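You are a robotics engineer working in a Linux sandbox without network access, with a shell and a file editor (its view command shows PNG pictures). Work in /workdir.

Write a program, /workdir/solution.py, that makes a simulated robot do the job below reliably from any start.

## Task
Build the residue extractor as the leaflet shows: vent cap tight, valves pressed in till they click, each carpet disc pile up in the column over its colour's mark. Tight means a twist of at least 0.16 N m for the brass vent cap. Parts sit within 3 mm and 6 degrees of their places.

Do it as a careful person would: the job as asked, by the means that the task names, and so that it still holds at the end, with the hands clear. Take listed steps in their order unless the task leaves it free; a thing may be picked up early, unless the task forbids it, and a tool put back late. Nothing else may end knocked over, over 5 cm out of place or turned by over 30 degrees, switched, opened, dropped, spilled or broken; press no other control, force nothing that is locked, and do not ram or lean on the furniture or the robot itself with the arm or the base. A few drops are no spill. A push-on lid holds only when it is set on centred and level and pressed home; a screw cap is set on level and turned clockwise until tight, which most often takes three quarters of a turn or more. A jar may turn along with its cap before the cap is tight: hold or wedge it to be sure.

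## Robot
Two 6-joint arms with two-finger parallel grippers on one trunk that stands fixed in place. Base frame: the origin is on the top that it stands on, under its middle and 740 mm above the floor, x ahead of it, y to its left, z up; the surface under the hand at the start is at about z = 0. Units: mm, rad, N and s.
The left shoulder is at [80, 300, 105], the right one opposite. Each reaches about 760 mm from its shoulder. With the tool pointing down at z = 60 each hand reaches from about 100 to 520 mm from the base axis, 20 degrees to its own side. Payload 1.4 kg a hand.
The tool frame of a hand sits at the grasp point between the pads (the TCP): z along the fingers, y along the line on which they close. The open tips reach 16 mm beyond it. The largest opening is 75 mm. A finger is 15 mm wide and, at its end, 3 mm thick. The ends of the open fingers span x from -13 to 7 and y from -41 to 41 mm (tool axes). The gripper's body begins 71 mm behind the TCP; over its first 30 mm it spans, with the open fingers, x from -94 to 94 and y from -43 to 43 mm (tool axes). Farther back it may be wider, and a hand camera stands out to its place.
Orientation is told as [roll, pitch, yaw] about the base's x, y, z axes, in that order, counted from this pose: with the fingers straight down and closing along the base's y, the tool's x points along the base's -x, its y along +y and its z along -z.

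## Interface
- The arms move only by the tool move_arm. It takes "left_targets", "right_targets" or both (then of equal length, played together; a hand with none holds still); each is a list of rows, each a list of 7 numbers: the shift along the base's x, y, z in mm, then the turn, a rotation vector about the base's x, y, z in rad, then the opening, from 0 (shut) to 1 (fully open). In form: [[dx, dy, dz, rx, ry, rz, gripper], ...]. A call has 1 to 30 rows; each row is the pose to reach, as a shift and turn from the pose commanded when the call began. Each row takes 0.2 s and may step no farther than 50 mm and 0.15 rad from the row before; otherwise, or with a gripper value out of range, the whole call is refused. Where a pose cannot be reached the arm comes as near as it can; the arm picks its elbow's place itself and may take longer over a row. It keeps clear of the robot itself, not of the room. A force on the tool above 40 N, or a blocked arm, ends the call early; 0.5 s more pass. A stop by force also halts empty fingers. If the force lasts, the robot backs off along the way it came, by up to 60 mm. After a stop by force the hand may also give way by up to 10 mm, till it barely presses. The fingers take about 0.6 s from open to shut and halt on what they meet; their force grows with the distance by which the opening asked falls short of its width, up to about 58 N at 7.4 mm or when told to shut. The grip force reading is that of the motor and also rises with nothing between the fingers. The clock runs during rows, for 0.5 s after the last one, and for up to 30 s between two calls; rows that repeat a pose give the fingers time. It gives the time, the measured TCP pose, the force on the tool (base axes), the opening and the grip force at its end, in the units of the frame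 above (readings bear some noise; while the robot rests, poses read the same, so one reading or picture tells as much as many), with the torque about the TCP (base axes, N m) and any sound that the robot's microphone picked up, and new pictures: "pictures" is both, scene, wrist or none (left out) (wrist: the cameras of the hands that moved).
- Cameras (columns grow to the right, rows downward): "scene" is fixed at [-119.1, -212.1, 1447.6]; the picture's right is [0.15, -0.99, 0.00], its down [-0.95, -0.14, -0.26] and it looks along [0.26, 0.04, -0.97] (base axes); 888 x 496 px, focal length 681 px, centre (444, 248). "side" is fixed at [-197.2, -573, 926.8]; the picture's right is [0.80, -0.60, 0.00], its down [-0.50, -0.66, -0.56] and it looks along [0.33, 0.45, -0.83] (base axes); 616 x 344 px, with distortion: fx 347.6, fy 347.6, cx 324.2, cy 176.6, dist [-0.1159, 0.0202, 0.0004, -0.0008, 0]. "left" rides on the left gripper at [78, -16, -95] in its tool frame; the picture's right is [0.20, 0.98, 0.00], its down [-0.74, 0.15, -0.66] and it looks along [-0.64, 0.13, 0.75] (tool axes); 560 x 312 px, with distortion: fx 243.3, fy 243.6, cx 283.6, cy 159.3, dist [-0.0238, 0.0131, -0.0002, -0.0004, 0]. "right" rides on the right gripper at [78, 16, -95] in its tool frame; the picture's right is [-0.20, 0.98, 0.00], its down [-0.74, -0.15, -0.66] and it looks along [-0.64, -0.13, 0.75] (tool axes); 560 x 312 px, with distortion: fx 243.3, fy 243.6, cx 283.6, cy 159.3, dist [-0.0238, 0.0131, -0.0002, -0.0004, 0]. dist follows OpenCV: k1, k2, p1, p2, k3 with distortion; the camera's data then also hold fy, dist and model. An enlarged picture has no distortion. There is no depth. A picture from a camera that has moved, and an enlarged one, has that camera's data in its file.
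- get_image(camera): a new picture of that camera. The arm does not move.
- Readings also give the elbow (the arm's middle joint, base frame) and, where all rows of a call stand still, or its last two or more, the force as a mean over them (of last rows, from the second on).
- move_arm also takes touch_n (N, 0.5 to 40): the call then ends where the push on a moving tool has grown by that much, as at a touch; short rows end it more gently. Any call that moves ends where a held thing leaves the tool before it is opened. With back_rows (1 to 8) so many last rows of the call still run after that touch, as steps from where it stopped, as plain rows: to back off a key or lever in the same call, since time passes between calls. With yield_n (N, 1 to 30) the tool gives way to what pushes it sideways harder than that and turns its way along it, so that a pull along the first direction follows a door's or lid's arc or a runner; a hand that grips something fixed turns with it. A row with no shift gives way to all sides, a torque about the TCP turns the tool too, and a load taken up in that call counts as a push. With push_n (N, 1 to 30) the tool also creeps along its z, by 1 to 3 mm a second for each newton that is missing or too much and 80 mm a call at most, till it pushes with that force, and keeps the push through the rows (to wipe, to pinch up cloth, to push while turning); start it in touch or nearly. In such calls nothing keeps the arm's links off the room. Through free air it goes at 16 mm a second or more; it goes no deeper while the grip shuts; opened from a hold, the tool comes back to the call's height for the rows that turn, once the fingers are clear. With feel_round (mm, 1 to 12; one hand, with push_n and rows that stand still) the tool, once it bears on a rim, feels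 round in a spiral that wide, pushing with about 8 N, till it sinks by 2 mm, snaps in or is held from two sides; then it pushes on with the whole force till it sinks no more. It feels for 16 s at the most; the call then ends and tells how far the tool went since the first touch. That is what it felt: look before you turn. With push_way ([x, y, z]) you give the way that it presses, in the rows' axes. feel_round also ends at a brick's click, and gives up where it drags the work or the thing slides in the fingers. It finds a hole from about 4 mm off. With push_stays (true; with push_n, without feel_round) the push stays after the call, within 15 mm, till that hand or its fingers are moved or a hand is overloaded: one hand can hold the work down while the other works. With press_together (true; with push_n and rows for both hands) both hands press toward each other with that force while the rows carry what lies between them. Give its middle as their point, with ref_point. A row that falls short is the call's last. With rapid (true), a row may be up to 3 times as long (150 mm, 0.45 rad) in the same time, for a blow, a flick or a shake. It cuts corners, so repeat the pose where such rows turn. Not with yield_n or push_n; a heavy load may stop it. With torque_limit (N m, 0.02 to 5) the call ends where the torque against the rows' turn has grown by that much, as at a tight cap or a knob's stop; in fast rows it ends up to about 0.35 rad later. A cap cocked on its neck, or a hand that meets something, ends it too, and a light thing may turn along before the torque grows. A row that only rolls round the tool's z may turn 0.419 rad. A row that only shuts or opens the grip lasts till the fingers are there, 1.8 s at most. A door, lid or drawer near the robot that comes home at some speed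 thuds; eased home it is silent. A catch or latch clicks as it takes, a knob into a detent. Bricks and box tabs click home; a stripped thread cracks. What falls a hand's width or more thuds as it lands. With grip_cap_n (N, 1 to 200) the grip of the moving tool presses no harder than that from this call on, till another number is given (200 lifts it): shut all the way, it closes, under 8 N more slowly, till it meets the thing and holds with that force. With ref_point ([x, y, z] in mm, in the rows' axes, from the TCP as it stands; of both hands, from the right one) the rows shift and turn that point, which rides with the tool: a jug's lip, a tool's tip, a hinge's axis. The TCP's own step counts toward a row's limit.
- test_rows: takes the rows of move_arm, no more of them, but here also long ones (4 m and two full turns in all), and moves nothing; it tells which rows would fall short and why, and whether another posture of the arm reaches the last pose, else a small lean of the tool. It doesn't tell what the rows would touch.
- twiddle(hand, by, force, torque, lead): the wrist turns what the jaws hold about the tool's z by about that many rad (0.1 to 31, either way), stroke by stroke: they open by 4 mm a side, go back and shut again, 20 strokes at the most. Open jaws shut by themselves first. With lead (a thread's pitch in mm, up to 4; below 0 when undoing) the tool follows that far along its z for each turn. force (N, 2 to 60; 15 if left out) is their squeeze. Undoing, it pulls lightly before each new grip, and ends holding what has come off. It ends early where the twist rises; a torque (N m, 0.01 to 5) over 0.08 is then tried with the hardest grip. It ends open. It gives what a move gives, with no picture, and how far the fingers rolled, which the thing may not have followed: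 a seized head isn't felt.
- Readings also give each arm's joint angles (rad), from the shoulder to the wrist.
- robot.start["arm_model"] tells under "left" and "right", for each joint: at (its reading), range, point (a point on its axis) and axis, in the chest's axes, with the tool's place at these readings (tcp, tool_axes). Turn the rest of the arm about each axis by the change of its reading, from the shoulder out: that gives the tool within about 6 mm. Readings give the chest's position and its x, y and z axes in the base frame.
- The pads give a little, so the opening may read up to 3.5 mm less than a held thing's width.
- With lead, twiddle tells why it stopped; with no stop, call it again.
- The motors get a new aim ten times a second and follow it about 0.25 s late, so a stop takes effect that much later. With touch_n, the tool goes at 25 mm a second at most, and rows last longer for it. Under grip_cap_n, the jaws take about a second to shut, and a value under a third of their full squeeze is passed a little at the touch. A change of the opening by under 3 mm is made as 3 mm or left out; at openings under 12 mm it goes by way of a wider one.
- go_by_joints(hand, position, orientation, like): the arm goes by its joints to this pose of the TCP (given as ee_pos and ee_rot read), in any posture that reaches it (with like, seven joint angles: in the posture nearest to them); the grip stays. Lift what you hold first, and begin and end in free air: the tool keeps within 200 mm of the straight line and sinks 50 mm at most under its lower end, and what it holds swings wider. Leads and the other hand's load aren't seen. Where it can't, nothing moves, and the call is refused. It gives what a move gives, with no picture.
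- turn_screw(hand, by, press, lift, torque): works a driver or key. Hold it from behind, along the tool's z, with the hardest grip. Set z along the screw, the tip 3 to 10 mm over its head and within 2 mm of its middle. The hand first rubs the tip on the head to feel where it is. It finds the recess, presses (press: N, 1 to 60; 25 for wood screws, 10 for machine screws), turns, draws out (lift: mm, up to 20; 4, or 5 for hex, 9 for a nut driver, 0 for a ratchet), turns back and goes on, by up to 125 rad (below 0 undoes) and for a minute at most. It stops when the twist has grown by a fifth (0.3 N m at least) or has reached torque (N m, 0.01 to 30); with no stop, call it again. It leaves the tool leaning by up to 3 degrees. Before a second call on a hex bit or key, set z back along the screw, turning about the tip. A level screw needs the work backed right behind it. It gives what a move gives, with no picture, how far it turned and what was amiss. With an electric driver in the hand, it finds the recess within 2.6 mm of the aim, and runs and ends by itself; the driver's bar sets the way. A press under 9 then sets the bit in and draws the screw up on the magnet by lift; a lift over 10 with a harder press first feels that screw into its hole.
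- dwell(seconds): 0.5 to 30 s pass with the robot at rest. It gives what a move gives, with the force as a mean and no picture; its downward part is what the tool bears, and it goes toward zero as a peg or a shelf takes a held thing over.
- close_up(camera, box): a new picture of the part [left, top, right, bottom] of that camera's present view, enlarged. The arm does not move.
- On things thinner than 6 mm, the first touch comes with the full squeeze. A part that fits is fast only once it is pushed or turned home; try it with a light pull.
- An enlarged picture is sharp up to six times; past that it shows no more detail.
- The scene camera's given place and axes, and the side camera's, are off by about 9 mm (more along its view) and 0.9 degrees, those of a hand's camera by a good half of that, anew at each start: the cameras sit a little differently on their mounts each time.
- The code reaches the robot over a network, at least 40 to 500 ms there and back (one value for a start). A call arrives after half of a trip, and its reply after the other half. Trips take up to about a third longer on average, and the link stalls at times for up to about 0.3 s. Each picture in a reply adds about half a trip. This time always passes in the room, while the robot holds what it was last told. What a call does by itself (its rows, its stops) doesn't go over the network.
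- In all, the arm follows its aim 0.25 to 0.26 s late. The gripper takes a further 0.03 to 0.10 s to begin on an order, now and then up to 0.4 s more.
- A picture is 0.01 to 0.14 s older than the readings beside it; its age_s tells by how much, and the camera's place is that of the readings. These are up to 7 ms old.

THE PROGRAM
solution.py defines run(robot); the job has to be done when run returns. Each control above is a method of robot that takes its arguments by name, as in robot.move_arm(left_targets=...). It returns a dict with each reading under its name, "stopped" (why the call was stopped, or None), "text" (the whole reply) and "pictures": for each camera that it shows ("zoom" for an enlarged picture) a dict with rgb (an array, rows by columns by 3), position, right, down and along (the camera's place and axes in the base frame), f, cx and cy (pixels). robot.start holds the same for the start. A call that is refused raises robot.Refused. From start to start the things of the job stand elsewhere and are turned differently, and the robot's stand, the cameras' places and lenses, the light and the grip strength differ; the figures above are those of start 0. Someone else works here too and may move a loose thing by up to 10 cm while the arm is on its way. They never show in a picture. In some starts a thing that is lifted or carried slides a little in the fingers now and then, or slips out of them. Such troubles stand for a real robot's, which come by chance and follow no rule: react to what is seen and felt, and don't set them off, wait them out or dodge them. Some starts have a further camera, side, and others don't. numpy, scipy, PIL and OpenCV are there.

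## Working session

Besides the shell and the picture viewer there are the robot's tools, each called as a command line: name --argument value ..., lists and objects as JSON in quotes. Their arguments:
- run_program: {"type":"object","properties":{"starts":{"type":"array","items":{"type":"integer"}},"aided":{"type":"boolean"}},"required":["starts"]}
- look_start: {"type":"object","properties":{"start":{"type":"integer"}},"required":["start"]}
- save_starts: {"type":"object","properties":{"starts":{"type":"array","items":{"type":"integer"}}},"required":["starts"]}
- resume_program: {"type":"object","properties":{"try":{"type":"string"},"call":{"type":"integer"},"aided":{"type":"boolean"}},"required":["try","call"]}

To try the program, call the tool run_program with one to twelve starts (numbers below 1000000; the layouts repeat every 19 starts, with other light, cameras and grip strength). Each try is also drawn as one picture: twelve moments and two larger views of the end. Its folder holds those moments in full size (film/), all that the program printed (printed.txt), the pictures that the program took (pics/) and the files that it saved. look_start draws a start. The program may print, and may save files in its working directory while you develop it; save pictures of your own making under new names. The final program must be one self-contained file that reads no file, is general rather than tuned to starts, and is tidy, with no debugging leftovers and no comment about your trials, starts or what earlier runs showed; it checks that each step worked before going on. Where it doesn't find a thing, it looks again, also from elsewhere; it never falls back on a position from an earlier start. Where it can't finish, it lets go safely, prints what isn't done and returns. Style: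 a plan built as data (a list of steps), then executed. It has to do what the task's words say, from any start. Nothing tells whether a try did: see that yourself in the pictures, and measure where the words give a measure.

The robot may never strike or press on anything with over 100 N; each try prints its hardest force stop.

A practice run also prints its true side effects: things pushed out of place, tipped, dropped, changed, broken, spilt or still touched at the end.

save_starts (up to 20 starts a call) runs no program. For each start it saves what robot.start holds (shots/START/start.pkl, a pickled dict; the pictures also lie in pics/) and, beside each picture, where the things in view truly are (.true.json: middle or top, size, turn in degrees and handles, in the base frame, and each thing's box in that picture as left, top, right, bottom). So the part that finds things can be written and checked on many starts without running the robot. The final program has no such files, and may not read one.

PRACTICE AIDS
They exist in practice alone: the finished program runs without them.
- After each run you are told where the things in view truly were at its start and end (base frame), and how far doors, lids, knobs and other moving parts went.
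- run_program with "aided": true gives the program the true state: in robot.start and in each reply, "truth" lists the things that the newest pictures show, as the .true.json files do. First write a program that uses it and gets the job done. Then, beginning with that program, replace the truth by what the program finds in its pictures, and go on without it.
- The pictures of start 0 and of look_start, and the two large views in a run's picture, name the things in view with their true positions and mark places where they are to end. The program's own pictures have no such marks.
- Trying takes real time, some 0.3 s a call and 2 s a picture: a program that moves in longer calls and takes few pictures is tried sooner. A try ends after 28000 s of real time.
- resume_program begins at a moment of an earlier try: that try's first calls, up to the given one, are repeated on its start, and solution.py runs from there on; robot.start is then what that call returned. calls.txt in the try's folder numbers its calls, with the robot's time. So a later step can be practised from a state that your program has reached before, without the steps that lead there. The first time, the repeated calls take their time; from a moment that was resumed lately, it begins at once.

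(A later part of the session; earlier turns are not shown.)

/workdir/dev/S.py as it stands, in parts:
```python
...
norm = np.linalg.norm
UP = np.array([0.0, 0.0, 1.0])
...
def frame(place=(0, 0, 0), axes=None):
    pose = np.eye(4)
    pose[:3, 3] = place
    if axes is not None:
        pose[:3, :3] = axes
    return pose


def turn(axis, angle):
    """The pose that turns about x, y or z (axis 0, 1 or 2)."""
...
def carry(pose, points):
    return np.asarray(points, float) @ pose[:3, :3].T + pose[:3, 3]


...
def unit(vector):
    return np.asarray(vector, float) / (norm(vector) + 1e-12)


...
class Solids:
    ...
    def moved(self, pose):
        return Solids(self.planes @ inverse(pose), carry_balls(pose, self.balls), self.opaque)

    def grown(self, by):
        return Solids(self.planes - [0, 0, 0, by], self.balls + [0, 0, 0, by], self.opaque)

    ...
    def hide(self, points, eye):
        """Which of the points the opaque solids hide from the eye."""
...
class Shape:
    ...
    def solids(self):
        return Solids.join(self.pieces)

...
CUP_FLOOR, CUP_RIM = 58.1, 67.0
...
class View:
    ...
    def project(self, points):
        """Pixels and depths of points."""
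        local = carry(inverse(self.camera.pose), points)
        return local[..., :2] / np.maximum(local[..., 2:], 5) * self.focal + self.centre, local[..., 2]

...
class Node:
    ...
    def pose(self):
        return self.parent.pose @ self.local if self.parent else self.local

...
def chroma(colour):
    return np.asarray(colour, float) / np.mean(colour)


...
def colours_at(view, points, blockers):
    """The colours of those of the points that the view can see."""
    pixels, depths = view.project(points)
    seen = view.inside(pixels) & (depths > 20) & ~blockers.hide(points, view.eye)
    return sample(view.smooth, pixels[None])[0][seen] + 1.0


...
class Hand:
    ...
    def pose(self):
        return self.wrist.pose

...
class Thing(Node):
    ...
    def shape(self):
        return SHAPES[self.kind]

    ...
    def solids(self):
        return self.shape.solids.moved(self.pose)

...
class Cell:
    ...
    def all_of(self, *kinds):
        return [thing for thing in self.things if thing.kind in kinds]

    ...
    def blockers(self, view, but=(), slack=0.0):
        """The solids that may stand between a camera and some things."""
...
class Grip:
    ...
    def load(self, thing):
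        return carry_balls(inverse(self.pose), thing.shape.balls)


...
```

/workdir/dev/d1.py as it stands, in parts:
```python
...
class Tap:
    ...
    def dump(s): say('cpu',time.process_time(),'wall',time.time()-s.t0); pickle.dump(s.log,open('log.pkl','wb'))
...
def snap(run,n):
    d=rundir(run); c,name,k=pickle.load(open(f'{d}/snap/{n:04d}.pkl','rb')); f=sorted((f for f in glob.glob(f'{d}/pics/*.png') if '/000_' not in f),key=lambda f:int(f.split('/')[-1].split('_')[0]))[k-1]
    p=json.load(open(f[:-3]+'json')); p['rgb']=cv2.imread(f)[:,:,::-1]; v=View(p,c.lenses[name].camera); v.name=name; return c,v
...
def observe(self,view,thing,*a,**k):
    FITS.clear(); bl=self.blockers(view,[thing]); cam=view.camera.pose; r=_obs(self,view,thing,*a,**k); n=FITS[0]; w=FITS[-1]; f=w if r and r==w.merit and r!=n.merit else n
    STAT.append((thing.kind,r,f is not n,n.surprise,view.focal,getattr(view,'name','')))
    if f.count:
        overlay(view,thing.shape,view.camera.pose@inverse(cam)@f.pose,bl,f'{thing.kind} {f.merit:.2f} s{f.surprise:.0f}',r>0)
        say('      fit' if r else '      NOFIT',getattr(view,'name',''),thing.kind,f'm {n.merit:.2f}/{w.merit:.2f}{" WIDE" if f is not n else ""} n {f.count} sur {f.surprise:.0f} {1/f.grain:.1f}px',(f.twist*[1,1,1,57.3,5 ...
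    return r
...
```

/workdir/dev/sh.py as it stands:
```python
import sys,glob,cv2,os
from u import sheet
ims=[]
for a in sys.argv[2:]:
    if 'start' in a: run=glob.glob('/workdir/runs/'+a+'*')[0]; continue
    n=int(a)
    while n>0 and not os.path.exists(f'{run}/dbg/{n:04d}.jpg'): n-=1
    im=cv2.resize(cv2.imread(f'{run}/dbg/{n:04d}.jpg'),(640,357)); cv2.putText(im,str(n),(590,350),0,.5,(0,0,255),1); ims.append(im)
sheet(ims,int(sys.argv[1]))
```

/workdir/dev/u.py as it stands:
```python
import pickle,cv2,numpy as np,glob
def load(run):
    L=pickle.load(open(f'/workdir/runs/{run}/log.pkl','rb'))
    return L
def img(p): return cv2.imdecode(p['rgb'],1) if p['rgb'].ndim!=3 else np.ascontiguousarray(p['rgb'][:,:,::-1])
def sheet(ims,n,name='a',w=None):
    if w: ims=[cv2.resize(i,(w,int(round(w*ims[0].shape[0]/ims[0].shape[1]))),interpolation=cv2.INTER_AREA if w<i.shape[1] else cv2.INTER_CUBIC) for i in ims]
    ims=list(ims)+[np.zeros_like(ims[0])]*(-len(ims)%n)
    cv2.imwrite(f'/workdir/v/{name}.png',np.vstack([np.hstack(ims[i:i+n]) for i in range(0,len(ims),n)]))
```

```bash
cd /workdir/dev; cat > t156.py <<'E'
from d1 import *
import sys
def jut(c,view,col,thing):
    seat=col.pose@frame(UP*CUP_FLOOR); seated=thing.shape.solids.moved(seat).grown(1.5); bl=c.blockers(view,[thing])
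    a=np.arange(0,6.28,0.13); ring=np.vstack([np.c_[r*np.cos(a),r*np.sin(a),0*a+z] for r,z in((8.5,11),(8.5,9),(6.5,11.5))])
    top=colours_at(view,carry(seat,ring*[.4,.4,0]+UP*12),bl)/view.camera.white
    if len(top)<10: return []
    pile=chroma(np.median(top,axis=0)); res=[]
    wedged = frame((2, 0, CUP_RIM - 4.6)) @ turn(1, -0.46)
    for ang in np.arange(8)*np.pi/4:
        pts=carry(col.pose@turn(2,ang)@wedged,ring); pts=pts[~seated.hide(2*pts-view.eye,view.eye)]
        cols=colours_at(view,pts,bl)/view.camera.white if len(pts) else np.zeros((0,3))
        ok=norm(cols/cols.mean(1,keepdims=True)-pile,axis=1)<0.55*norm(pile-1)
        res.append((int(ok.sum()),len(ok)))
    return res
L=pickle.load(open('incup.pkl','rb'))+[('033_start311',[(1629,'right'),(1629,'left'),(1635,'right'),(1635,'left')])]
k=int(sys.argv[1]); R=[]
for run,ns in L[k::2]:
    for n,name in ns:
        for m in (n,n-1):
            try: c,v=snap(run,m)
            except Exception: continue
            if v.name!=name: continue
            ds=[t for t in c.all_of('disc') if t.parent and not t.held]
            if not ds: continue
            t=min(ds,key=lambda t:norm(v.project(t.centre)[0]-v.size/2)); col=t.parent
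            c.observe(v,col); r=jut(c,v,col,t); R.append((run,m,name,unit(v.eye-t.centre)[2],r)); break
pickle.dump(R,open(f'jut{k}.pkl','wb'))
E
time (python t156.py 0 & python t156.py 1; wait); python - <<'E'
import pickle
R=pickle.load(open('/workdir/dev/jut0.pkl','rb'))+pickle.load(open('/workdir/dev/jut1.pkl','rb'))
print(len(R))
for r in R:
    if r[4] and (max(a for a,b in r[4])>=4 or r[0]=='033_start311' and 1600<r[1]<1660 or r[0]=='033_start313' and 1390<r[1]<1420): print(r[0],r[1],r[2],round(r[3],2),r[4])
E
```

```text
      fit right column m 0.56/0.66 n 340 sur 3 4.9px [ 1.2  0.3 -0.5  0.2 -0.2 -0.1]
      fit left column m 0.57/0.59 n 395 sur 4 4.1px [ 0.3 -0.4 -0.9 -0.2  0.   0. ]
      fit right column m 0.61/0.62 n 327 sur 2 4.7px [ 0.3 -0.2 -0.3  0.1 -0.4  0. ]
      fit left column m 0.60/0.62 n 269 sur 3 4.2px [-0.1  0.4 -0.3 -0.4  0.1  0.1]
      fit right column m 0.55/0.61 n 361 sur 7 4.7px [ 0.   0.1 -0.4  0.3 -0.7  0.1]
      fit left column m 0.60/0.64 n 276 sur 4 4.2px [-0.1  0.8  0.8 -0.5 -0.2  0.1]
      fit right column m 0.59/0.63 n 369 sur 10 4.7px [ 0.6  0.1 -0.2  0.8 -0.5 -0.1]
      fit left column m 0.55/0.58 n 249 sur 3 4.2px [ 0.2  0.4 -0.1 -0.2 -0.1  0.1]
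      fit right column m 0.59/0.64 n 352 sur 10 4.7px [-0.8 -0.7 -0.1  0.5 -0.5  0. ]
      fit left column m 0.42/0.54 n 395 sur 24 4.2px [ 0.  -1.7 -0.8 -0.6 -0.8 -0.1]
      fit right column m 0.49/0.52 n 356 sur 7 4.7px [ 0.3  0.2 -0.5  0.4 -0.6  0. ]
      fit left column m 0.54/0.47 n 267 sur 11 4.2px [ 0.3 -0.5 -0.5 -0.7 -0.   0. ]
      fit right column m 0.57/0.57 n 352 sur 1 4.7px [ 0.1 -0.3 -0.6  0.1 -0.1 -0. ]
      fit left column m 0.55/0.57 n 232 sur 6 4.2px [ 0.2  0.2  0.  -0.5  0.2  0. ]
      fit left column m 0.53/0.48 n 307 sur 4 4.9px [-0.1  0.3 -1.4 -0.3 -0.   0.1]
      fit right column m 0.56/0.59 n 284 sur 7 3.5px [-0.   0.4 -0.9  0.3  0.   0.1]
      fit right column m 0.61/0.62 n 363 sur 1 4.5px [ 0.   0.  -0.1 -0.  -0.3  0. ]
      fit left column m 0.52/0.55 n 363 sur 4 4.2px [ 0.1  1.   0.5 -0.1  0.4  0.1]
      fit right column m 0.57/0.57 n 366 sur 2 4.3px [-0.5 -0.3  0.7  0.1 -0.4 -0. ]
      fit left column m 0.54/0.49 n 241 sur 2 4.2px [-0.   0.5  0.2 -0.3  0.2  0. ]
      fit right column m 0.57/0.56 n 379 sur 6 4.2px [ 0.5 -0.2 -0.2  0.5 -0.6 -0.1]
      fit left column m 0.50/0.51 n 246 sur 4 3.9px [-0.4 -0.7 -0.4 -0.4  0.2 -0. ]
      fit right column m 0.59/0.61 n 136 sur 3 3.1px [ 0.3 -1.4  0.5 -0.1 -0.1 -0.1]
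      fit left column m 0.61/0.64 n 365 sur 1 4.2px [ 0.  -0.   0.  -0.3  0.2  0. ]
      fit right column m 0.48/0.56 n 354 sur 15 4.7px [-0.4 -0.2  0.   0.7 -0.9 -0. ]
      fit left column m 0.60/0.50 n 245 sur 3 4.2px [ 0.   0.4  0.  -0.2 -0.4  0. ]
      fit right column m 0.51/0.52 n 369 sur 11 4.1px [ 0.1 -0.5 -0.3  0.  -0.8 -0. ]
      fit left column m 0.56/0.58 n 252 sur 1 3.9px [-0.1  0.   0.  -0.2 -0.1 -0. ]
      fit right column m 0.61/0.63 n 377 sur 4 4.7px [ 0.7  0.4 -0.3 -0.2 -0.6  0.1]
      fit left column m 0.63/0.69 n 346 sur 3 4.9px [ 0.4 -0.8 -0.6  0.1  0.  -0. ]
      fit right column m 0.64/0.65 n 367 sur 1 4.7px [ 0.2 -0.2 -0.1  0.1 -0.3 -0. ]
      fit left column m 0.61/0.62 n 212 sur 2 4.2px [-0.1  0.   0.1 -0.4  0.   0. ]
      fit right column m 0.58/0.62 n 363 sur 7 4.7px [ 0.1 -0.  -0.3 -0.1 -0.8  0.1]
      fit left column m 0.56/0.63 n 210 sur 14 4.2px [-0.1  0.3 -0.5 -0.6 -0.3  0. ]
      fit right column m 0.61/0.63 n 367 sur 4 4.7px [-0.1  0.7 -0.3 -0.  -0.4  0.1]
      fit left column m 0.57/0.63 n 213 sur 15 4.2px [ 0.  -0.2 -0.4 -0.9  0.   0.1]
      fit right column m 0.42/0.40 n 371 sur 17 4.6px [ 0.8  0.2 -0.2  0.7 -0.9 -0.2]
      fit left column m 0.55/0.58 n 368 sur 7 4.2px [-0.3 -0.5 -0.4 -0.5 -0.  -0. ]
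      fit right column m 0.47/0.54 n 363 sur 14 4.3px [ 0.2  0.2 -0.3  0.6 -0.9 -0.2]
      fit left column m 0.53/0.55 n 254 sur 4 3.9px [-0.5 -0.3 -0.5 -0.4  0.3 -0. ]
      fit right column m 0.53/0.55 n 287 sur 3 4.0px [ 0.3  0.5  0.4  0.5 -0.4 -0.1]
      fit left column m 0.51/0.50 n 233 sur 1 4.2px [-0.1 -0.  -0.4  0.   0.2  0. ]
      fit right column m 0.51/0.39 n 372 sur 10 4.1px [ 0.2  0.  -0.2  0.2 -1.  -0.1]
      fit left column m 0.55/0.54 n 248 sur 2 3.9px [-0.5 -0.7 -0.8 -0.1  0.2 -0. ]
      fit right column m 0.56/0.66 n 383 sur 4 4.6px [ 0.9  0.2  0.   0.2 -0.5 -0. ]
      fit left column m 0.53/0.62 n 364 sur 1 4.2px [-0.   0.5  0.4 -0.1  0.1  0. ]
      fit right column m 0.53/0.65 n 362 sur 9 4.6px [ 0.2 -1.1 -0.3  0.5  0.4 -0.3]
      fit left column m 0.55/0.59 n 404 sur 15 4.2px [ 0.  -0.8 -0.7 -0.7 -0.4  0. ]
      fit right column m 0.61/0.62 n 379 sur 6 4.7px [ 0.4 -0.2 -0.   0.5  0.5 -0.2]
      fit left column m 0.59/0.62 n 277 sur 1 4.1px [-0.1  0.1 -0.3 -0.1 -0.2 -0. ]
      fit right column m 0.61/0.59 n 376 sur 4 4.7px [-0.1  0.1  0.3 -0.3  0.5 -0. ]
      fit left column m 0.58/0.56 n 213 sur 2 4.2px [ 0.1  0.5  0.3 -0.3 -0.   0.1]
      fit right column m 0.53/0.60 n 377 sur 3 4.7px [-0.4  0.   0.5  0.3 -0.6  0. ]
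      fit left column m 0.59/0.62 n 223 sur 5 4.2px [-0.4  0.5  0.3 -0.6 -0.1  0.1]
      fit right column m 0.59/0.60 n 375 sur 1 4.7px [ 0.7  0.3 -0.1  0.1 -0.  -0. ]
      fit left column m 0.53/0.56 n 250 sur 5 4.2px [ 0.2  0.  -0.3 -0.3  0.1  0. ]
      fit right column m 0.68/0.76 n 233 sur 12 4.4px [-2.4  0.5 -3.3  0.3  1.  -0. ]
      fit left column m 0.69/0.70 n 272 sur 3 5.1px [-1.6 -0.8  0.3 -0.2 -0.1 -0.2]
      fit left column m 0.80/0.82 n 360 sur 5 4.6px [ 0.1 -0.  -0.5 -0.2 -0.7 -0. ]
      fit right column m 0.57/0.45 n 362 sur 3 4.6px [-0.2 -0.2 -0.2  0.2 -0.4 -0.1]
      fit left column m 0.61/0.62 n 216 sur 1 4.2px [-0.2  0.3 -0.2 -0.1 -0.   0. ]
      fit right column m 0.58/0.59 n 383 sur 2 4.5px [-0.3  0.3  0.8 -0.2 -0.3  0.1]
      fit left column m 0.44/0.56 n 348 sur 19 4.2px [-0.1 -1.9 -1.2 -0.8  0.2 -0.1]
      fit right column m 0.48/0.39 n 355 sur 3 4.2px [-0.9  0.2 -0.7  0.4  0.1 -0.1]
      fit left column m 0.54/0.61 n 251 sur 13 3.9px [-1.4 -0.5 -1.1 -0.5  0.1 -0.1]
      fit right column m 0.45/0.39 n 358 sur 12 4.3px [-0.2 -0.  -0.7  0.6 -0.7 -0.2]
      fit left column m 0.57/0.60 n 247 sur 6 4.0px [-0.4 -0.5 -0.4 -0.5  0.1 -0. ]
      fit right column m 0.52/0.39 n 382 sur 9 4.0px [ 0.1 -0.2  0.2  0.5 -0.9 -0.2]
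      fit left column m 0.58/0.60 n 244 sur 4 4.0px [-0.5 -0.8 -0.6 -0.3  0.3 -0. ]
      fit right column m 0.55/0.60 n 330 sur 5 5.1px [ 0.7 -0.5 -0.3  0.1 -0.5 -0.2]
      fit left column m 0.58/0.59 n 357 sur 8 4.1px [-0.2 -1.1 -0.8 -0.4  0.4 -0.1]
      fit right column m 0.53/0.56 n 386 sur 2 4.1px [ 0.8  0.8 -0.3  0.2 -0.2  0.1]
      fit left column m 0.55/0.59 n 303 sur 2 3.7px [0.3 0.6 0.4 0.2 0.2 0.1]
      fit right column m 0.55/0.62 n 383 sur 5 4.0px [ 0.6  0.6 -0.5  0.5 -0.5 -0. ]
      fit left column m 0.58/0.63 n 297 sur 1 3.7px [ 0.1  0.6  0.3  0.2 -0.   0. ]
      fit right column m 0.51/0.59 n 343 sur 13 4.9px [ 0.2  0.2 -0.7  0.5 -0.6  0. ]
      fit left column m 0.54/0.61 n 400 sur 11 4.1px [ 0.1 -1.4 -0.7 -0.3 -0.3 -0.1]
      fit right column m 0.57/0.60 n 378 sur 7 4.8px [ 0.7  0.1 -0.3  0.5 -0.5 -0.1]
      fit left column m 0.54/0.60 n 263 sur 13 4.2px [ 0.2 -1.  -1.  -0.7  0.   0. ]
      fit right column m 0.64/0.72 n 152 sur 4 3.9px [ 0.  -0.4 -2.1 -0.2  0.4 -0.1]
      fit left column m 0.53/0.62 n 407 sur 9 4.7px [ 1.5  0.3 -0.6  0.2 -0.3  0.2]
      fit right column m 0.58/0.58 n 354 sur 2 4.8px [-0.1 -0.4 -0.4  0.1 -0.3 -0. ]
      fit left column m 0.56/0.60 n 250 sur 7 4.2px [-0.1  0.7  0.5 -0.4 -0.3  0.1]
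      fit right column m 0.59/0.62 n 362 sur 6 4.6px [ 1.8 -0.3 -0.4  0.1 -0.5 -0.1]
      fit left column m 0.55/0.58 n 367 sur 2 4.2px [ 0.4  0.7  0.7 -0.1  0.2  0.1]
      fit right column m 0.55/0.64 n 379 sur 13 4.4px [ 1.5  0.3 -0.7  0.5 -0.7 -0.1]
      fit left column m 0.57/0.62 n 247 sur 9 4.0px [-0.5 -0.9 -1.1 -0.4  0.3 -0. ]
      fit right column m 0.56/0.62 n 384 sur 9 4.1px [ 0.7 -0.3  0.   0.7 -0.6 -0.2]
      fit left column m 0.49/0.48 n 242 sur 0 4.1px [-0.  -0.3  0.2 -0.1 -0.1 -0. ]
      fit right column m 0.56/0.63 n 364 sur 9 4.1px [ 2.  -0.6 -0.9  0.6 -0.2 -0.1]
      fit left column m 0.53/0.55 n 238 sur 1 4.2px [ 0.2  0.4 -0.3 -0.2  0.1  0. ]
      fit right column m 0.62/0.66 n 364 sur 9 4.6px [-0.5  0.4  0.   0.7 -0.6  0.1]
      fit left column m 0.53/0.57 n 360 sur 13 4.2px [-0.2 -1.2 -0.9 -0.7  0.1 -0.1]
      fit right column m 0.57/0.57 n 365 sur 1 4.5px [-0.5 -0.1  0.3 -0.2 -0.   0.1]
      fit left column m 0.57/0.62 n 242 sur 11 4.2px [ 0.1  0.1 -0.3 -0.5  0.3  0.1]
      fit right column m 0.71/0.74 n 254 sur 5 3.9px [-0.6 -0.2  1.2 -0.3 -0.2  0.1]
      fit right column m 0.64/0.67 n 278 sur 7 3.7px [-0.2  0.6  0.1 -0.3 -0.4  0.1]      fit right column m 0.56/0.64 n 375 sur 17 4.7px [ 1.   0.3 -0.2  0.7 -0.9 -0. ]
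      fit left column m 0.57/0.59 n 364 sur 2 4.2px [ 0.5  0.5  0.6  0.1 -0.1  0.1]
      fit right column m 0.58/0.66 n 356 sur 4 4.9px [ 0.8  0.7  0.6  0.2  0.3 -0.1]
      fit left column m 0.55/0.65 n 213 sur 19 4.2px [ 0.3 -0.1 -0.4 -0.4  0.6  0.1]
      fit right column m 0.56/0.57 n 377 sur 3 4.7px [-0.1  0.2  0.2  0.2 -0.6  0.1]
      fit left column m 0.51/0.60 n 209 sur 6 4.2px [ 0.1 -0.1 -0.4 -0.5 -0.1  0. ]
      fit right column m 0.59/0.60 n 362 sur 5 4.7px [ 0.   0.2 -0.3  0.5 -0.5 -0. ]
      fit left column m 0.59/0.59 n 244 sur 4 4.2px [ 0.1  0.2 -0.1 -0.4 -0.1  0. ]
      fit right column m 0.56/0.64 n 376 sur 14 4.6px [ 0.8 -0.4 -0.1  0.7 -0.5 -0.3]
      fit left column m 0.52/0.57 n 363 sur 6 4.2px [ 0.3 -0.5 -0.3 -0.4  0.2  0. ]
      fit right column m 0.57/0.62 n 383 sur 18 4.2px [ 0.6  0.4 -0.1  1.  -0.8 -0.2]
      fit left column m 0.56/0.56 n 250 sur 3 4.0px [-0.  -0.5 -0.3 -0.2  0.2 -0. ]
      fit right column m 0.49/0.57 n 357 sur 22 4.3px [ 0.1 -0.1 -0.4  0.9 -0.9 -0.3]
      fit left column m 0.59/0.59 n 248 sur 3 4.0px [-0.4 -0.4 -0.3 -0.2 -0.1 -0. ]
      fit right column m 0.54/0.51 n 377 sur 5 4.0px [ 0.2 -0.4 -0.2  0.4 -0.6 -0.2]
      fit left column m 0.55/0.58 n 236 sur 2 4.2px [ 0.   0.9  0.3 -0.1 -0.1  0. ]
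      fit right column m 0.57/0.65 n 232 sur 10 3.4px [ 0.7 -0.5  1.4  0.3  0.2 -0.2]
      fit right column m 0.61/0.67 n 273 sur 13 3.7px [ 0.3  0.8  0.1 -0.2 -0.5  0.1]
      fit right column m 0.56/0.63 n 362 sur 7 4.8px [ 1.5  0.2 -0.3  0.6  0.1 -0.2]
      fit left column m 0.49/0.55 n 211 sur 19 4.2px [ 0.4 -0.6 -0.7 -0.2  0.7  0. ]
      fit right column m 0.59/0.61 n 350 sur 4 4.8px [ 0.6  0.  -0.4  0.3 -0.3 -0.1]
      fit left column m 0.56/0.59 n 240 sur 4 4.2px [-0.1 -0.3 -0.4 -0.3  0.1 -0. ]
      fit right column m 0.60/0.60 n 351 sur 2 4.6px [ 0.2  0.  -0.6  0.2 -0.2 -0. ]
      fit left column m 0.58/0.65 n 216 sur 7 4.2px [-0.2  0.2  0.2 -0.3 -0.2  0. ]
      fit right column m 0.70/0.49 n 151 sur 2 3.4px [ 0.   0.4 -1.5 -0.1  0.1 -0. ]
      fit left column m 0.71/0.72 n 370 sur 3 4.7px [ 0.1 -0.9 -0.9 -0.1 -0.  -0.1]
      fit right column m 0.58/0.60 n 371 sur 3 4.7px [ 0.4  0.1 -0.2  0.3 -0.5 -0. ]
      fit left column m 0.59/0.59 n 214 sur 2 4.2px [ 0.   0.2  0.1 -0.4 -0.   0. ]
      fit right column m 0.57/0.59 n 360 sur 5 4.7px [-0.1 -0.5  0.2  0.5 -0.3 -0.1]
      fit left column m 0.61/0.59 n 237 sur 2 4.2px [ 0.   0.4  0.2 -0.2 -0.1  0. ]
      fit right column m 0.57/0.61 n 344 sur 8 4.7px [ 0.1  0.  -0.6  0.5 -0.4 -0. ]
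      fit left column m 0.64/0.65 n 215 sur 1 4.2px [ 0.2  0.3  0.2 -0.2 -0.   0. ]
      fit right column m 0.48/0.56 n 346 sur 11 4.9px [ 0.7  0.3 -0.1  0.7 -0.8 -0. ]
      fit left column m 0.60/0.62 n 362 sur 6 4.2px [-0.  -1.1 -0.7 -0.4 -0.1 -0.1]
      fit right column m 0.62/0.62 n 375 sur 1 4.7px [-0.3 -0.2  0.3 -0.3 -0.2  0.1]
      fit left column m 0.61/0.63 n 210 sur 5 4.2px [ 0.5  0.7  0.2 -0.6 -0.   0.1]
      fit right column m 0.56/0.61 n 349 sur 6 4.7px [-0.2 -0.2 -0.3  0.6 -0.6 -0. ]
      fit left column m 0.55/0.56 n 250 sur 2 4.2px [-0.2  0.5  0.3 -0.2 -0.2  0. ]
      fit right column m 0.57/0.46 n 345 sur 11 4.7px [-0.7 -0.3 -0.3  0.5 -0.6 -0. ]
      fit left column m 0.58/0.61 n 211 sur 2 4.2px [-0.   0.4  0.2 -0.2 -0.1  0. ]
      fit right column m 0.60/0.66 n 328 sur 7 4.8px [ 0.7  0.1 -0.1 -0.5 -0.7  0. ]
      fit left column m 0.61/0.62 n 299 sur 1 3.7px [ 0.  -0.   0.1 -0.1  0.1  0. ]
      fit right column m 0.60/0.58 n 297 sur 2 3.9px [ 0.6  0.1  0.4 -0.  -0.5  0. ]
      fit left column m 0.63/0.63 n 296 sur 1 3.7px [ 0.4  0.2  0.1 -0.1  0.1  0.1]
      fit right column m 0.58/0.62 n 289 sur 11 4.0px [ 0.3  0.4  0.   0.9 -0.4 -0.2]
      fit left column m 0.58/0.65 n 295 sur 3 3.7px [-0.  -0.8 -0.4 -0.2  0.2 -0. ]
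      fit right column m 0.60/0.64 n 369 sur 7 4.8px [ 0.5  0.3 -0.1  0.5 -0.5 -0. ]
      fit left column m 0.54/0.62 n 396 sur 13 4.0px [ 0.2 -1.  -1.  -0.5 -0.4  0. ]
      fit right column m 0.60/0.62 n 380 sur 5 4.8px [ 0.8  0.7 -0.2  0.1 -0.6  0.1]
      fit left column m 0.59/0.49 n 261 sur 5 4.2px [ 0.1 -0.  -0.6 -0.4  0.2  0. ]
      fit right column m 0.72/0.74 n 167 sur 5 4.0px [-1.6 -0.1 -2.  -0.2  0.7  0. ]
      fit left column m 0.62/0.63 n 287 sur 3 4.8px [ 0.1 -0.3 -0.  -0.5 -0.3  0. ]
      fit right column m 0.63/0.66 n 384 sur 2 4.7px [ 0.8  1.1  0.1  0.1 -0.3  0.1]
      fit left column m 0.56/0.63 n 200 sur 2 4.2px [-0.2 -0.3 -0.4 -0.1  0.2 -0. ]
      fit right column m 0.63/0.67 n 386 sur 3 4.7px [ 0.7  0.5  0.6  0.2 -0.7  0. ]
      fit left column m 0.55/0.59 n 218 sur 4 4.2px [ 0.   0.2 -0.1 -0.5  0.1  0. ]
      fit right column m 0.63/0.65 n 380 sur 4 4.7px [-0.   0.2  0.5  0.7 -0.4 -0.1]
      fit left column m 0.63/0.67 n 214 sur 2 4.2px [-0.3  0.3  0.2 -0.3 -0.   0. ]
      fit left column m 0.63/0.64 n 388 sur 2 4.0px [ 0.1 -0.7  0.5 -0.2 -0.5 -0.1]
      fit right column m 0.56/0.62 n 263 sur 4 4.2px [ 0.  -0.2  0.1  0.5  0.2 -0. ]
      fit right column m 0.61/0.62 n 382 sur 5 4.7px [ 1.   0.3 -0.   0.1 -0.7  0.1]
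      fit left column m 0.60/0.64 n 266 sur 5 4.1px [ 0.3  0.6 -0.3 -0.4  0.3  0.1]
      fit right column m 0.60/0.63 n 386 sur 4 4.7px [ 0.8 -0.1  0.9  0.3 -0.6 -0. ]
      fit left column m 0.59/0.64 n 267 sur 9 4.2px [ 0.3  0.7  0.5 -0.6  0.2  0.1]
      fit right column m 0.58/0.62 n 365 sur 3 4.8px [-0.1 -0.   0.3  0.5 -0.  -0.1]
      fit left column m 0.58/0.63 n 244 sur 2 4.2px [-0.1  0.2  0.3 -0.2 -0.1  0. ]
      fit right column m 0.59/0.60 n 376 sur 3 4.8px [ 0.6  0.3 -0.4  0.5 -0.  -0.1]
      fit left column m 0.59/0.61 n 369 sur 4 4.2px [ 0.1 -0.1 -0.1 -0.5 -0.2  0. ]
      fit right column m 0.65/0.75 n 134 sur 3 3.9px [ 1.5  0.3  0.4 -0.  -0.2 -0.1]
      fit left column m 0.53/0.61 n 298 sur 15 4.9px [ 0.1  0.6  0.1 -0.7 -0.   0. ]
      fit right column m 0.61/0.58 n 374 sur 3 4.8px [ 0.3  0.4 -0.1 -0.2  0.4 -0. ]
      fit left column m 0.60/0.61 n 249 sur 2 4.2px [-0.  -0.   0.1 -0.2 -0.4 -0. ]
      fit right column m 0.59/0.58 n 365 sur 3 4.9px [ 0.7  0.2  0.1  0.2  0.4 -0.1]
      fit left column m 0.65/0.62 n 352 sur 2 4.6px [-0.   0.1  0.2 -0.3  0.2  0. ]
      fit right column m 0.48/0.57 n 372 sur 13 4.6px [ 0.1  0.1  0.7  0.7 -0.8 -0.1]
      fit left column m 0.56/0.59 n 371 sur 5 4.2px [-0.2 -0.3  0.2 -0.5  0.3  0. ]
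      fit right column m 0.62/0.67 n 339 sur 9 5.1px [ 0.7  0.4 -0.4  0.3 -0.5 -0.2]
      fit right column m 0.59/0.59 n 376 sur 2 4.8px [ 0.7 -0.7  0.6  0.2 -0.1 -0.1]
      fit left column m 0.58/0.62 n 211 sur 6 4.2px [ 0.4  0.3 -0.2 -0.4  0.4  0.1]
      fit right column m 0.58/0.60 n 369 sur 5 4.7px [-0.3 -0.5  0.5 -0.  -0.8 -0. ]
      fit left column m 0.59/0.63 n 241 sur 9 4.2px [-0.   0.1 -0.5 -0.7 -0.   0. ]
      fit right column m 0.60/0.63 n 358 sur 6 4.4px [-0.9 -0.7  0.3 -0.1 -0.6 -0. ]
      fit left column m 0.60/0.62 n 248 sur 3 4.2px [ 0.1  0.8  0.4 -0.4 -0.   0.1]
      fit right column m 0.64/0.68 n 381 sur 7 4.7px [ 0.1  0.1  0.6  0.7 -0.6 -0. ]
      fit left column m 0.58/0.58 n 220 sur 2 4.2px [ 0.1  0.5  0.2 -0.3 -0.   0. ]
      fit right column m 0.61/0.66 n 379 sur 3 4.7px [ 0.2  0.6  0.1  0.4  0.3 -0. ]
      fit left column m 0.52/0.62 n 216 sur 18 4.2px [-0.1  0.9 -0.4 -0.6 -0.2  0.1]
      fit right column m 0.69/0.67 n 376 sur 2 4.7px [-0.2  0.2 -0.  -0.   0.4 -0. ]
      fit left column m 0.60/0.65 n 216 sur 7 4.2px [-0.1  0.6  0.3 -0.4 -0.5  0. ]
      fit right column m 0.62/0.63 n 329 sur 2 4.9px [ 0.2 -0.1 -1.3 -0.   0.3 -0.1]
      fit left column m 0.55/0.64 n 420 sur 15 4.9px [ 0.5 -1.1 -0.8  0.2 -0.6 -0.1]
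      fit right column m 0.59/0.61 n 366 sur 3 4.8px [-0.5  0.1  0.1  0.2 -0.2  0.1]
      fit left column m 0.50/0.59 n 418 sur 11 4.9px [ 1.1 -0.3 -0.7 -0.2 -0.2  0.1]
      fit right column m 0.71/0.74 n 168 sur 1 3.4px [-0.5 -0.4 -0.1  0.   0.2 -0.1]
      fit left column m 0.60/0.62 n 413 sur 4 4.8px [-0.7 -1.  -0.1  0.4 -0.  -0.3]
      fit right column m 0.69/0.71 n 258 sur 6 3.4px [-0.7  1.   4.4 -0.1  0.1  0. ]
      fit right column m 0.71/0.73 n 352 sur 8 4.3px [0.9 0.4 5.7 0.8 0.4 0. ]
      fit right column m 0.55/0.61 n 356 sur 14 4.7px [-0.2 -0.1 -0.6  0.8 -0.8  0. ]
      fit left column m 0.58/0.63 n 227 sur 3 4.2px [-0.   0.7  0.2 -0.3 -0.4  0.1]
      fit right column m 0.58/0.60 n 385 sur 5 4.4px [ 1.1  0.5 -0.7  0.1 -0.4  0. ]
      fit left column m 0.57/0.61 n 362 sur 8 4.2px [ 0.4  0.9  0.2 -0.3  0.3  0.1]
      fit right column m 0.50/0.56 n 356 sur 10 4.3px [ 1.   0.6 -1.   0.2 -0.5  0. ]
      fit left column m 0.56/0.56 n 242 sur 2 4.0px [ 0.1  0.4  0.3 -0.1 -0.1  0. ]
      fit right column m 0.58/0.58 n 382 sur 2 4.2px [ 0.8 -0.2 -0.2  0.2 -0.3 -0.1]
      fit left column m 0.60/0.61 n 234 sur 2 4.2px [ 0.2  0.3  0.3 -0.1  0.3  0. ]
      fit right column m 0.55/0.57 n 381 sur 6 4.3px [ 1.  -0.  -0.2  0.4 -0.6 -0.1]
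      fit left column m 0.56/0.59 n 230 sur 1 4.2px [-0.3  0.3 -0.1 -0.1  0.1 -0. ]
      fit right column m 0.75/0.78 n 146 sur 4 3.3px [ 1.1  0.5  2.5  0.2 -0.5 -0. ]
      fit left column m 0.73/0.74 n 343 sur 4 4.6px [-1.3 -0.   2.1 -0.6 -0.   0. ]
      fit right column m 0.67/0.75 n 233 sur 19 3.6px [ 1.   1.2  2.2  0.5  1.1 -0.2]
      fit right column m 0.61/0.61 n 366 sur 4 4.7px [-1.   0.2 -0.4 -0.4 -0.2  0.2]
      fit left column m 0.50/0.49 n 212 sur 2 4.2px [-0.1  0.4 -0.4  0.  -0.1  0. ]
      fit right column m 0.57/0.62 n 362 sur 11 4.7px [-0.1  0.  -0.4  0.8 -0.6 -0. ]
      fit left column m 0.64/0.65 n 264 sur 1 4.1px [ 0.2 -0.   0.1 -0.2 -0.   0. ]
      fit right column m 0.64/0.65 n 369 sur 3 4.7px [-0.1  0.4 -0.4  0.3 -0.4  0. ]
      fit left column m 0.62/0.66 n 217 sur 9 4.2px [ 0.   0.  -0.4 -0.6  0.   0.1]
      fit right column m 0.58/0.60 n 329 sur 6 4.8px [ 0.5 -0.1  0.1 -0.4 -0.6  0.1]
      fit left column m 0.62/0.60 n 294 sur 1 3.7px [-0.   0.1  0.  -0.2  0.1  0. ]
      fit right column m 0.55/0.55 n 373 sur 2 4.0px [-0.6  0.   0.2  0.8 -0.6  0. ]
      fit left column m 0.60/0.62 n 291 sur 3 3.7px [-0.4 -1.3 -0.8 -0.9  0.3 -0.1]
      fit right column m 0.50/0.56 n 284 sur 4 4.0px [ 0.4 -0.3 -0.3  0.5  0.1 -0.2]
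      fit left column m 0.60/0.62 n 296 sur 1 3.7px [-0.  -0.4 -0.2 -0.2  0.1 -0. ]
      fit right column m 0.61/0.67 n 380 sur 10 4.5px [ 0.6  0.1 -0.2  0.7 -0.5 -0.3]
      fit left column m 0.56/0.62 n 366 sur 7 4.2px [-0.  -0.7 -0.6 -0.5  0.2  0. ]
      fit right column m 0.70/0.74 n 346 sur 9 4.1px [ 0.6 -0.  -0.   0.1 -0.6  0. ]
      fit right column m 0.52/0.61 n 380 sur 18 4.6px [ 0.6  0.4  0.5  0.8 -0.8 -0.2]
      fit left column m 0.56/0.61 n 365 sur 4 4.2px [-0.2 -0.2 -0.2 -0.4  0.1  0. ]
      fit right column m 0.61/0.63 n 385 sur 4 4.1px [ 0.7 -0.6  0.3  0.4 -0.4 -0.2]
      fit left column m 0.59/0.64 n 254 sur 11 4.0px [ 0.2 -0.4 -0.5 -0.5  0.5  0.1]
      fit right column m 0.51/0.60 n 285 sur 11 4.0px [ 0.1  0.6  0.7  0.8 -0.7 -0.3]
      fit left column m 0.56/0.58 n 232 sur 1 4.2px [-0.4 -0.1 -0.5 -0.1 -0.  -0. ]
      fit right column m 0.55/0.58 n 362 sur 4 4.8px [ 1.2 -0.2  0.4 -0.1 -0.6  0.1]
      fit left column m 0.56/0.64 n 243 sur 13 4.0px [-0.4 -0.5 -0.5 -0.5  0.7  0. ]
      fit right column m 0.54/0.57 n 378 sur 3 4.7px [-0.   0.2  0.6  0.5 -0.2 -0. ]
      fit left column m 0.55/0.64 n 351 sur 14 4.2px [ 0.5 -1.7 -1.1 -0.6  0.3 -0.1]
      fit right column m 0.52/0.59 n 381 sur 14 4.7px [ 0.3 -0.4  0.7  0.9 -0.7 -0.1]
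      fit left column m 0.65/0.67 n 270 sur 4 4.2px [-0.   0.4 -0.  -0.4 -0.3  0. ]
      fit right column m 0.58/0.60 n 382 sur 5 4.7px [-0.1  0.1  0.6  0.3 -0.7  0.1]
      fit left column m 0.58/0.61 n 211 sur 3 4.2px [-0.1  0.7 -0.1 -0.4 -0.   0.1]
      fit right column m 0.57/0.62 n 373 sur 4 4.7px [ 0.1  0.2 -0.1  0.3 -0.5 -0. ]
      fit left column m 0.60/0.66 n 223 sur 6 4.2px [-0.1  1.1  0.2 -0.4 -0.2  0.1]
      fit right column m 0.56/0.66 n 363 sur 12 4.7px [-0.2 -0.3 -0.   0.7 -0.6 -0. ]
      fit left column m 0.58/0.60 n 364 sur 6 4.2px [-0.2 -0.3 -0.3 -0.5  0.   0. ]
      fit right column m 0.67/0.70 n 167 sur 1 3.9px [ 0.2  0.5  0.5 -0.2 -0.1  0.1]
      fit left column m 0.59/0.60 n 308 sur 2 4.8px [ 0.8 -0.7  0.2 -0.1 -0.3  0. ]
      fit right column m 0.59/0.60 n 373 sur 1 4.7px [ 0.5  0.3 -0.  -0.1 -0.2  0.1]
      fit left column m 0.51/0.60 n 241 sur 18 4.2px [-0.1  0.2 -0.6 -0.8 -0.1  0.1]
      fit right column m 0.58/0.61 n 360 sur 7 4.9px [ 1.4  0.6 -0.4  0.6 -0.4 -0. ]
      fit left column m 0.63/0.65 n 209 sur 3 4.2px [ 0.9  0.7  0.3 -0.2  0.   0.1]
      fit right column m 0.74/0.73 n 274 sur 2 5.5px [ 1.   0.1  1.6  0.3  0.2 -0.1]
      fit left column m 0.76/0.76 n 399 sur 1 4.6px [ 0.1 -0.6 -0.8  0.4  0.1 -0. ]
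      fit right column m 0.65/0.69 n 332 sur 13 4.4px [ 1.6 -0.1 -0.8  1.  -0.9 -0. ]
      fit right column m 0.52/0.66 n 225 sur 18 3.7px [ 1.1  1.1  0.3  1.7  0.6 -0.3]
      fit right column m 0.63/0.75 n 114 sur 1 2.9px [ 0.2  0.  -0.5 -0.1 -0.   0. ]
      fit left column m 0.60/0.61 n 231 sur 2 3.9px [-0.   0.   0.3 -0.2  0.1  0. ]
      fit right column m 0.76/0.76 n 89 sur 0 4.3px [-0.5 -0.1 -0.   0.   0.1  0. ]
      fit left column m 0.68/0.71 n 226 sur 4 6.1px [-0.   0.4  0.8 -0.3  0.   0.1]

      fit right column m 0.58/0.61 n 380 sur 7 4.6px [-0.8  0.4  0.7 -0.6 -0.4  0.2]
      fit left column m 0.56/0.56 n 201 sur 0 4.2px [-0.1  0.1 -0.2  0.1 -0.1 -0. ]
      fit right column m 0.58/0.63 n 379 sur 6 4.6px [-0.1 -0.  -0.1  0.5 -0.4 -0.1]
      fit left column m 0.62/0.62 n 247 sur 1 4.2px [ 0.4  0.3  0.1 -0.1 -0.1  0. ]
      fit right column m 0.52/0.54 n 368 sur 5 4.7px [ 0.7 -0.3 -0.7  0.3 -0.5 -0.1]
      fit left column m 0.56/0.63 n 398 sur 5 4.0px [ 0.4 -0.6 -0.9 -0.1 -0.4 -0. ]
      fit right column m 0.54/0.57 n 375 sur 7 4.7px [-0.2 -0.1  0.   0.4 -0.8  0.1]
      fit left column m 0.57/0.63 n 266 sur 9 4.2px [ 0.1 -0.6 -0.4 -0.9 -0.   0. ]
      fit right column m 0.54/0.55 n 382 sur 3 4.7px [-0.  -0.5  0.3 -0.5 -0.3  0.1]
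      fit left column m 0.51/0.54 n 216 sur 1 4.2px [-0.  -0.2 -0.4  0.  -0.2 -0. ]
      fit left column m 0.59/0.61 n 338 sur 4 4.8px [ 0.7 -0.6 -0.2 -0.6 -0.3  0.1]
      fit right column m 0.55/0.63 n 286 sur 14 3.5px [ 0.5  0.4 -0.5  0.9  0.1  0. ]
      fit right column m 0.67/0.70 n 365 sur 8 4.6px [ 1.5  0.9 -0.7 -0.1  0.5 -0.1]
      fit left column m 0.59/0.59 n 364 sur 1 4.2px [ 0.1  0.4  0.2 -0.1  0.   0. ]
      fit right column m 0.64/0.64 n 376 sur 2 4.6px [ 0.5  0.6 -0.9  0.1  0.2 -0. ]
      fit left column m 0.54/0.52 n 213 sur 4 4.2px [-0.1  0.  -0.4 -0.1 -0.6 -0. ]
      fit right column m 0.54/0.60 n 380 sur 13 4.6px [ 0.3  0.7 -0.2  1.  -1.   0. ]
      fit left column m 0.60/0.59 n 266 sur 5 4.1px [-0.2 -0.7 -0.8 -0.3 -0.4 -0. ]
      fit right column m 0.59/0.66 n 377 sur 5 4.6px [ 1.1  0.8 -0.4  0.1 -0.6  0.1]
      fit left column m 0.57/0.59 n 208 sur 14 4.2px [-0.   0.4 -0.6 -0.6 -0.1  0.1]
      fit right column m 0.58/0.58 n 347 sur 3 4.9px [ 0.3 -0.1 -0.4 -0.5 -0.3  0.1]
      fit left column m 0.59/0.61 n 416 sur 4 4.1px [-0.   0.8  0.7 -0.1  0.1  0.1]
      fit right column m 0.62/0.56 n 366 sur 3 4.7px [ 0.2  0.4 -0.8 -0.5  0.2  0. ]
      fit left column m 0.53/0.64 n 283 sur 8 4.9px [ 0.3 -0.2 -0.4 -0.5 -0.5 -0. ]
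      fit right column m 0.64/0.70 n 152 sur 3 3.9px [ 0.3 -0.5 -1.4  0.1  0.  -0. ]
      fit left column m 0.63/0.64 n 292 sur 6 4.8px [ 0.3 -0.4 -0.4 -0.5 -0.3 -0. ]
      fit right column m 0.61/0.57 n 350 sur 5 4.7px [ 0.4 -0.1 -1.1 -0.1  0.8 -0.2]
      fit left column m 0.66/0.67 n 249 sur 1 4.2px [ 0.1  0.4  0.2 -0.2 -0.2  0. ]
      fit left column m 0.75/0.76 n 268 sur 2 5.5px [0.  0.2 0.9 0.2 0.1 0. ]
      fit right column m 0.64/0.72 n 230 sur 15 3.9px [-0.4 -0.7  1.8  0.8  0.1 -0.1]
      fit right column m 0.58/0.59 n 375 sur 2 4.8px [ 0.7  0.9 -0.3  0.2 -0.3  0. ]
      fit left column m 0.51/0.57 n 207 sur 6 4.2px [ 0.   0.6  0.3 -0.6 -0.3  0.1]
      fit right column m 0.59/0.63 n 369 sur 1 4.8px [ 0.6 -0.1 -0.4  0.2 -0.1 -0.1]
      fit left column m 0.56/0.61 n 222 sur 7 4.2px [-0.4  0.9  0.3 -0.5  0.3  0.1]
      fit right column m 0.60/0.68 n 363 sur 5 4.8px [ 0.4  0.2 -0.4  0.1 -0.7  0.1]
      fit left column m 0.57/0.63 n 216 sur 6 4.2px [-0.8  0.6  0.4 -0.4 -0.3 -0. ]
      fit left column m 0.62/0.64 n 384 sur 3 4.1px [ 0.4  0.   0.3 -0.3 -0.4  0. ]
      fit right column m 0.56/0.64 n 238 sur 4 4.2px [ 0.3 -0.3  0.3  0.3  0.2 -0.1]
      fit right column m 0.57/0.61 n 372 sur 7 4.8px [ 0.   0.   0.4  0.6 -0.4  0. ]
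      fit left column m 0.53/0.62 n 275 sur 9 4.2px [ 0.3  0.5  0.2 -0.4  0.5  0.1]
      fit right column m 0.65/0.61 n 375 sur 2 4.7px [ 0.4  0.3 -0.3 -0.4 -0.   0.1]
      fit left column m 0.54/0.64 n 263 sur 20 4.2px [ 0.4 -0.5 -0.9 -0.7  0.2  0.1]
      fit right column m 0.55/0.64 n 343 sur 1 4.9px [ 0.2  0.7 -0.8 -0.1 -0.1  0.1]
      fit left column m 0.55/0.57 n 222 sur 2 4.2px [-0.   0.1  0.1 -0.3  0.4  0. ]
      fit right column m 0.57/0.66 n 338 sur 3 5.0px [ 0.4  0.1 -0.5  0.4 -0.2 -0.1]
      fit left column m 0.59/0.67 n 407 sur 6 4.1px [ 0.1 -1.2 -1.  -0.  -0.2 -0.1]
      fit right column m 0.62/0.66 n 349 sur 5 4.9px [-0.4 -0.3 -0.   0.2 -0.4  0.1]
      fit left column m 0.55/0.61 n 271 sur 6 4.2px [-0.   0.1 -0.1 -0.4  0.3  0.1]
      fit left column m 0.57/0.56 n 385 sur 6 4.1px [-0.7 -0.4  1.  -0.8 -0.3 -0.1]
      fit right column m 0.65/0.66 n 226 sur 7 4.2px [-0.4 -0.6  0.4  0.3  0.  -0.1]
      fit right column m 0.63/0.66 n 350 sur 6 4.8px [-0.   0.3 -0.7  0.6 -0.3 -0. ]
      fit left column m 0.68/0.68 n 246 sur 1 4.2px [ 0.2  0.3  0.3 -0.3 -0.   0.1]
      fit right column m 0.58/0.61 n 376 sur 5 4.6px [-0.1 -0.  -0.1  0.5 -0.6  0. ]
      fit left column m 0.57/0.60 n 365 sur 10 4.2px [ 0.1 -1.  -0.4 -0.8  0.4 -0. ]
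      fit right column m 0.64/0.73 n 266 sur 9 4.5px [-0.3 -0.9  0.1  0.8  0.2 -0.1]
      fit right column m 0.64/0.69 n 362 sur 11 4.4px [ 0.7  0.2 -0.5  0.3 -0.8 -0. ]
      fit right column m 0.58/0.58 n 374 sur 1 4.6px [ 0.2 -0.7  0.1 -0.1 -0.  -0.1]
      fit left column m 0.51/0.49 n 180 sur 5 4.2px [-0.1  0.3 -0.3 -0.4  0.3  0. ]
      fit right column m 0.59/0.61 n 384 sur 1 4.6px [ 0.1 -0.   0.2  0.1 -0.3  0. ]
      fit left column m 0.55/0.58 n 259 sur 3 4.2px [ 0.4  0.4  0.5 -0.4 -0.1  0.1]
      fit right column m 0.59/0.60 n 372 sur 4 4.7px [ 0.4  0.  -0.4  0.4 -0.4 -0. ]
      fit left column m 0.59/0.60 n 251 sur 1 4.2px [ 0.2  0.6  0.3 -0.2  0.1  0.1]
      fit right column m 0.56/0.59 n 304 sur 9 5.2px [ 1.4 -0.2 -0.1  0.3 -0.5 -0.3]
      fit left column m 0.63/0.62 n 298 sur 2 3.9px [ 0.2  0.3  0.1 -0.1  0.2  0. ]
      fit right column m 0.54/0.59 n 383 sur 10 4.1px [ 0.6  0.1  0.1  0.5 -0.8 -0.1]
      fit left column m 0.55/0.56 n 255 sur 2 4.0px [ 0.3  0.4  0.4  0.1 -0.   0. ]
      fit right column m 0.60/0.62 n 277 sur 2 4.0px [ 1.6  0.3 -0.1 -0.5 -0.1  0. ]
      fit right column m 0.59/0.61 n 296 sur 2 3.9px [ 1.8 -0.3  0.4  0.2 -0.   0. ]
      fit left column m 0.55/0.61 n 215 sur 7 4.2px [ 0.2  1.2  0.1 -0.5  0.8  0. ]
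323
030_start283 1361 left 0.41 [(4, 32), (2, 21), (0, 6), (0, 0), (0, 15), (1, 23), (3, 31), (5, 34)]
033_start311 1694 left 0.41 [(7, 23), (18, 31), (18, 34), (16, 31), (19, 22), (9, 9), (0, 0), (0, 11)]
033_start311 1628 right 0.98 [(0, 0), (0, 0), (0, 0), (0, 0), (0, 0), (0, 0), (0, 0), (0, 0)]
033_start311 1629 left 0.48 [(0, 15), (0, 18), (0, 16), (0, 9), (0, 0), (0, 0), (0, 6), (0, 15)]
033_start311 1635 left 0.48 [(0, 15), (0, 17), (0, 16), (0, 9), (0, 0), (0, 0), (0, 6), (0, 15)]
032_start302 1300 right 0.35 [(13, 44), (12, 46), (9, 44), (2, 37), (0, 26), (16, 16), (29, 29), (18, 40)]
033_start313 1400 right 0.76 [(0, 0), (0, 0), (0, 0), (0, 0), (0, 0), (0, 0), (0, 0), (0, 0)]
033_start313 1401 left 0.41 [(2, 31), (1, 29), (2, 21), (6, 6), (0, 0), (0, 14), (0, 23), (1, 31)]
033_start313 1408 right 0.88 [(0, 0), (0, 0), (0, 0), (0, 0), (0, 0), (0, 0), (0, 0), (0, 0)]
033_start313 1412 right 0.6 [(3, 3), (5, 5), (3, 3), (5, 5), (2, 2), (0, 0), (0, 0), (0, 0)]
real	0m24.407s
user	0m47.367s
sys	0m0.878s
```

```bash
cd /workdir/dev; python sh.py 3 033_start311 1629 1635 1694 033_start313 1401 1412 032_start302 1300; python - <<'E'
import cv2
im=cv2.imread('/workdir/v/a.png'); cv2.imwrite('/workdir/v/a.png',cv2.resize(im,None,fx=.7,fy=.7,interpolation=cv2.INTER_AREA))
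E
grep "^\[16[23][0-9] " ../runs/033_start311/out.txt | grep -v " fit \|group" | cut -c1-110 | head
```

```text
[1620 1735s]     pinch 20.20 of 19.50 F 6.10
[1621 1736s]   insert right <Seat> <Stance>
[1625 1747s]   face left <(12, 3)> <function> [[ 0.5   0.08  1.56  1.35 -0.56  1.84] [ 0.5   0.09  1.5   1.4  
[1627 1747s]   watchers [right left] [-0.46  0.78  0.41]
[1629 1747s]       NOFIT left disc m 0.29/0.33 n 98 sur 4 3.5px [ 0.8  0.3  2.   0.7  0.1 -0. ]
[1629 1747s]     placing disc aside 1.34 lean 4.28 depth -13.33 seen [disc column]
[1633 1753s]     steer [ -0.9   0.8 -10.3] [4.5 0.2 0. ] -> [-0.2  0.   0.8] in 3
[1635 1753s]       NOFIT left disc m 0.27/0.41 n 116 sur 9 5.5px [-0.3  0.2 -4.4 -0.8 -0.7  0.1]
[1635 1753s]     placing disc aside 0.61 lean 0.55 depth -4.03 seen [disc column]
[1639 1758s]     steer [-1.4 -0.2 -1. ] [ 0.7 -0.8  0. ] -> [-0.1  0.2  0.1] in 4
```

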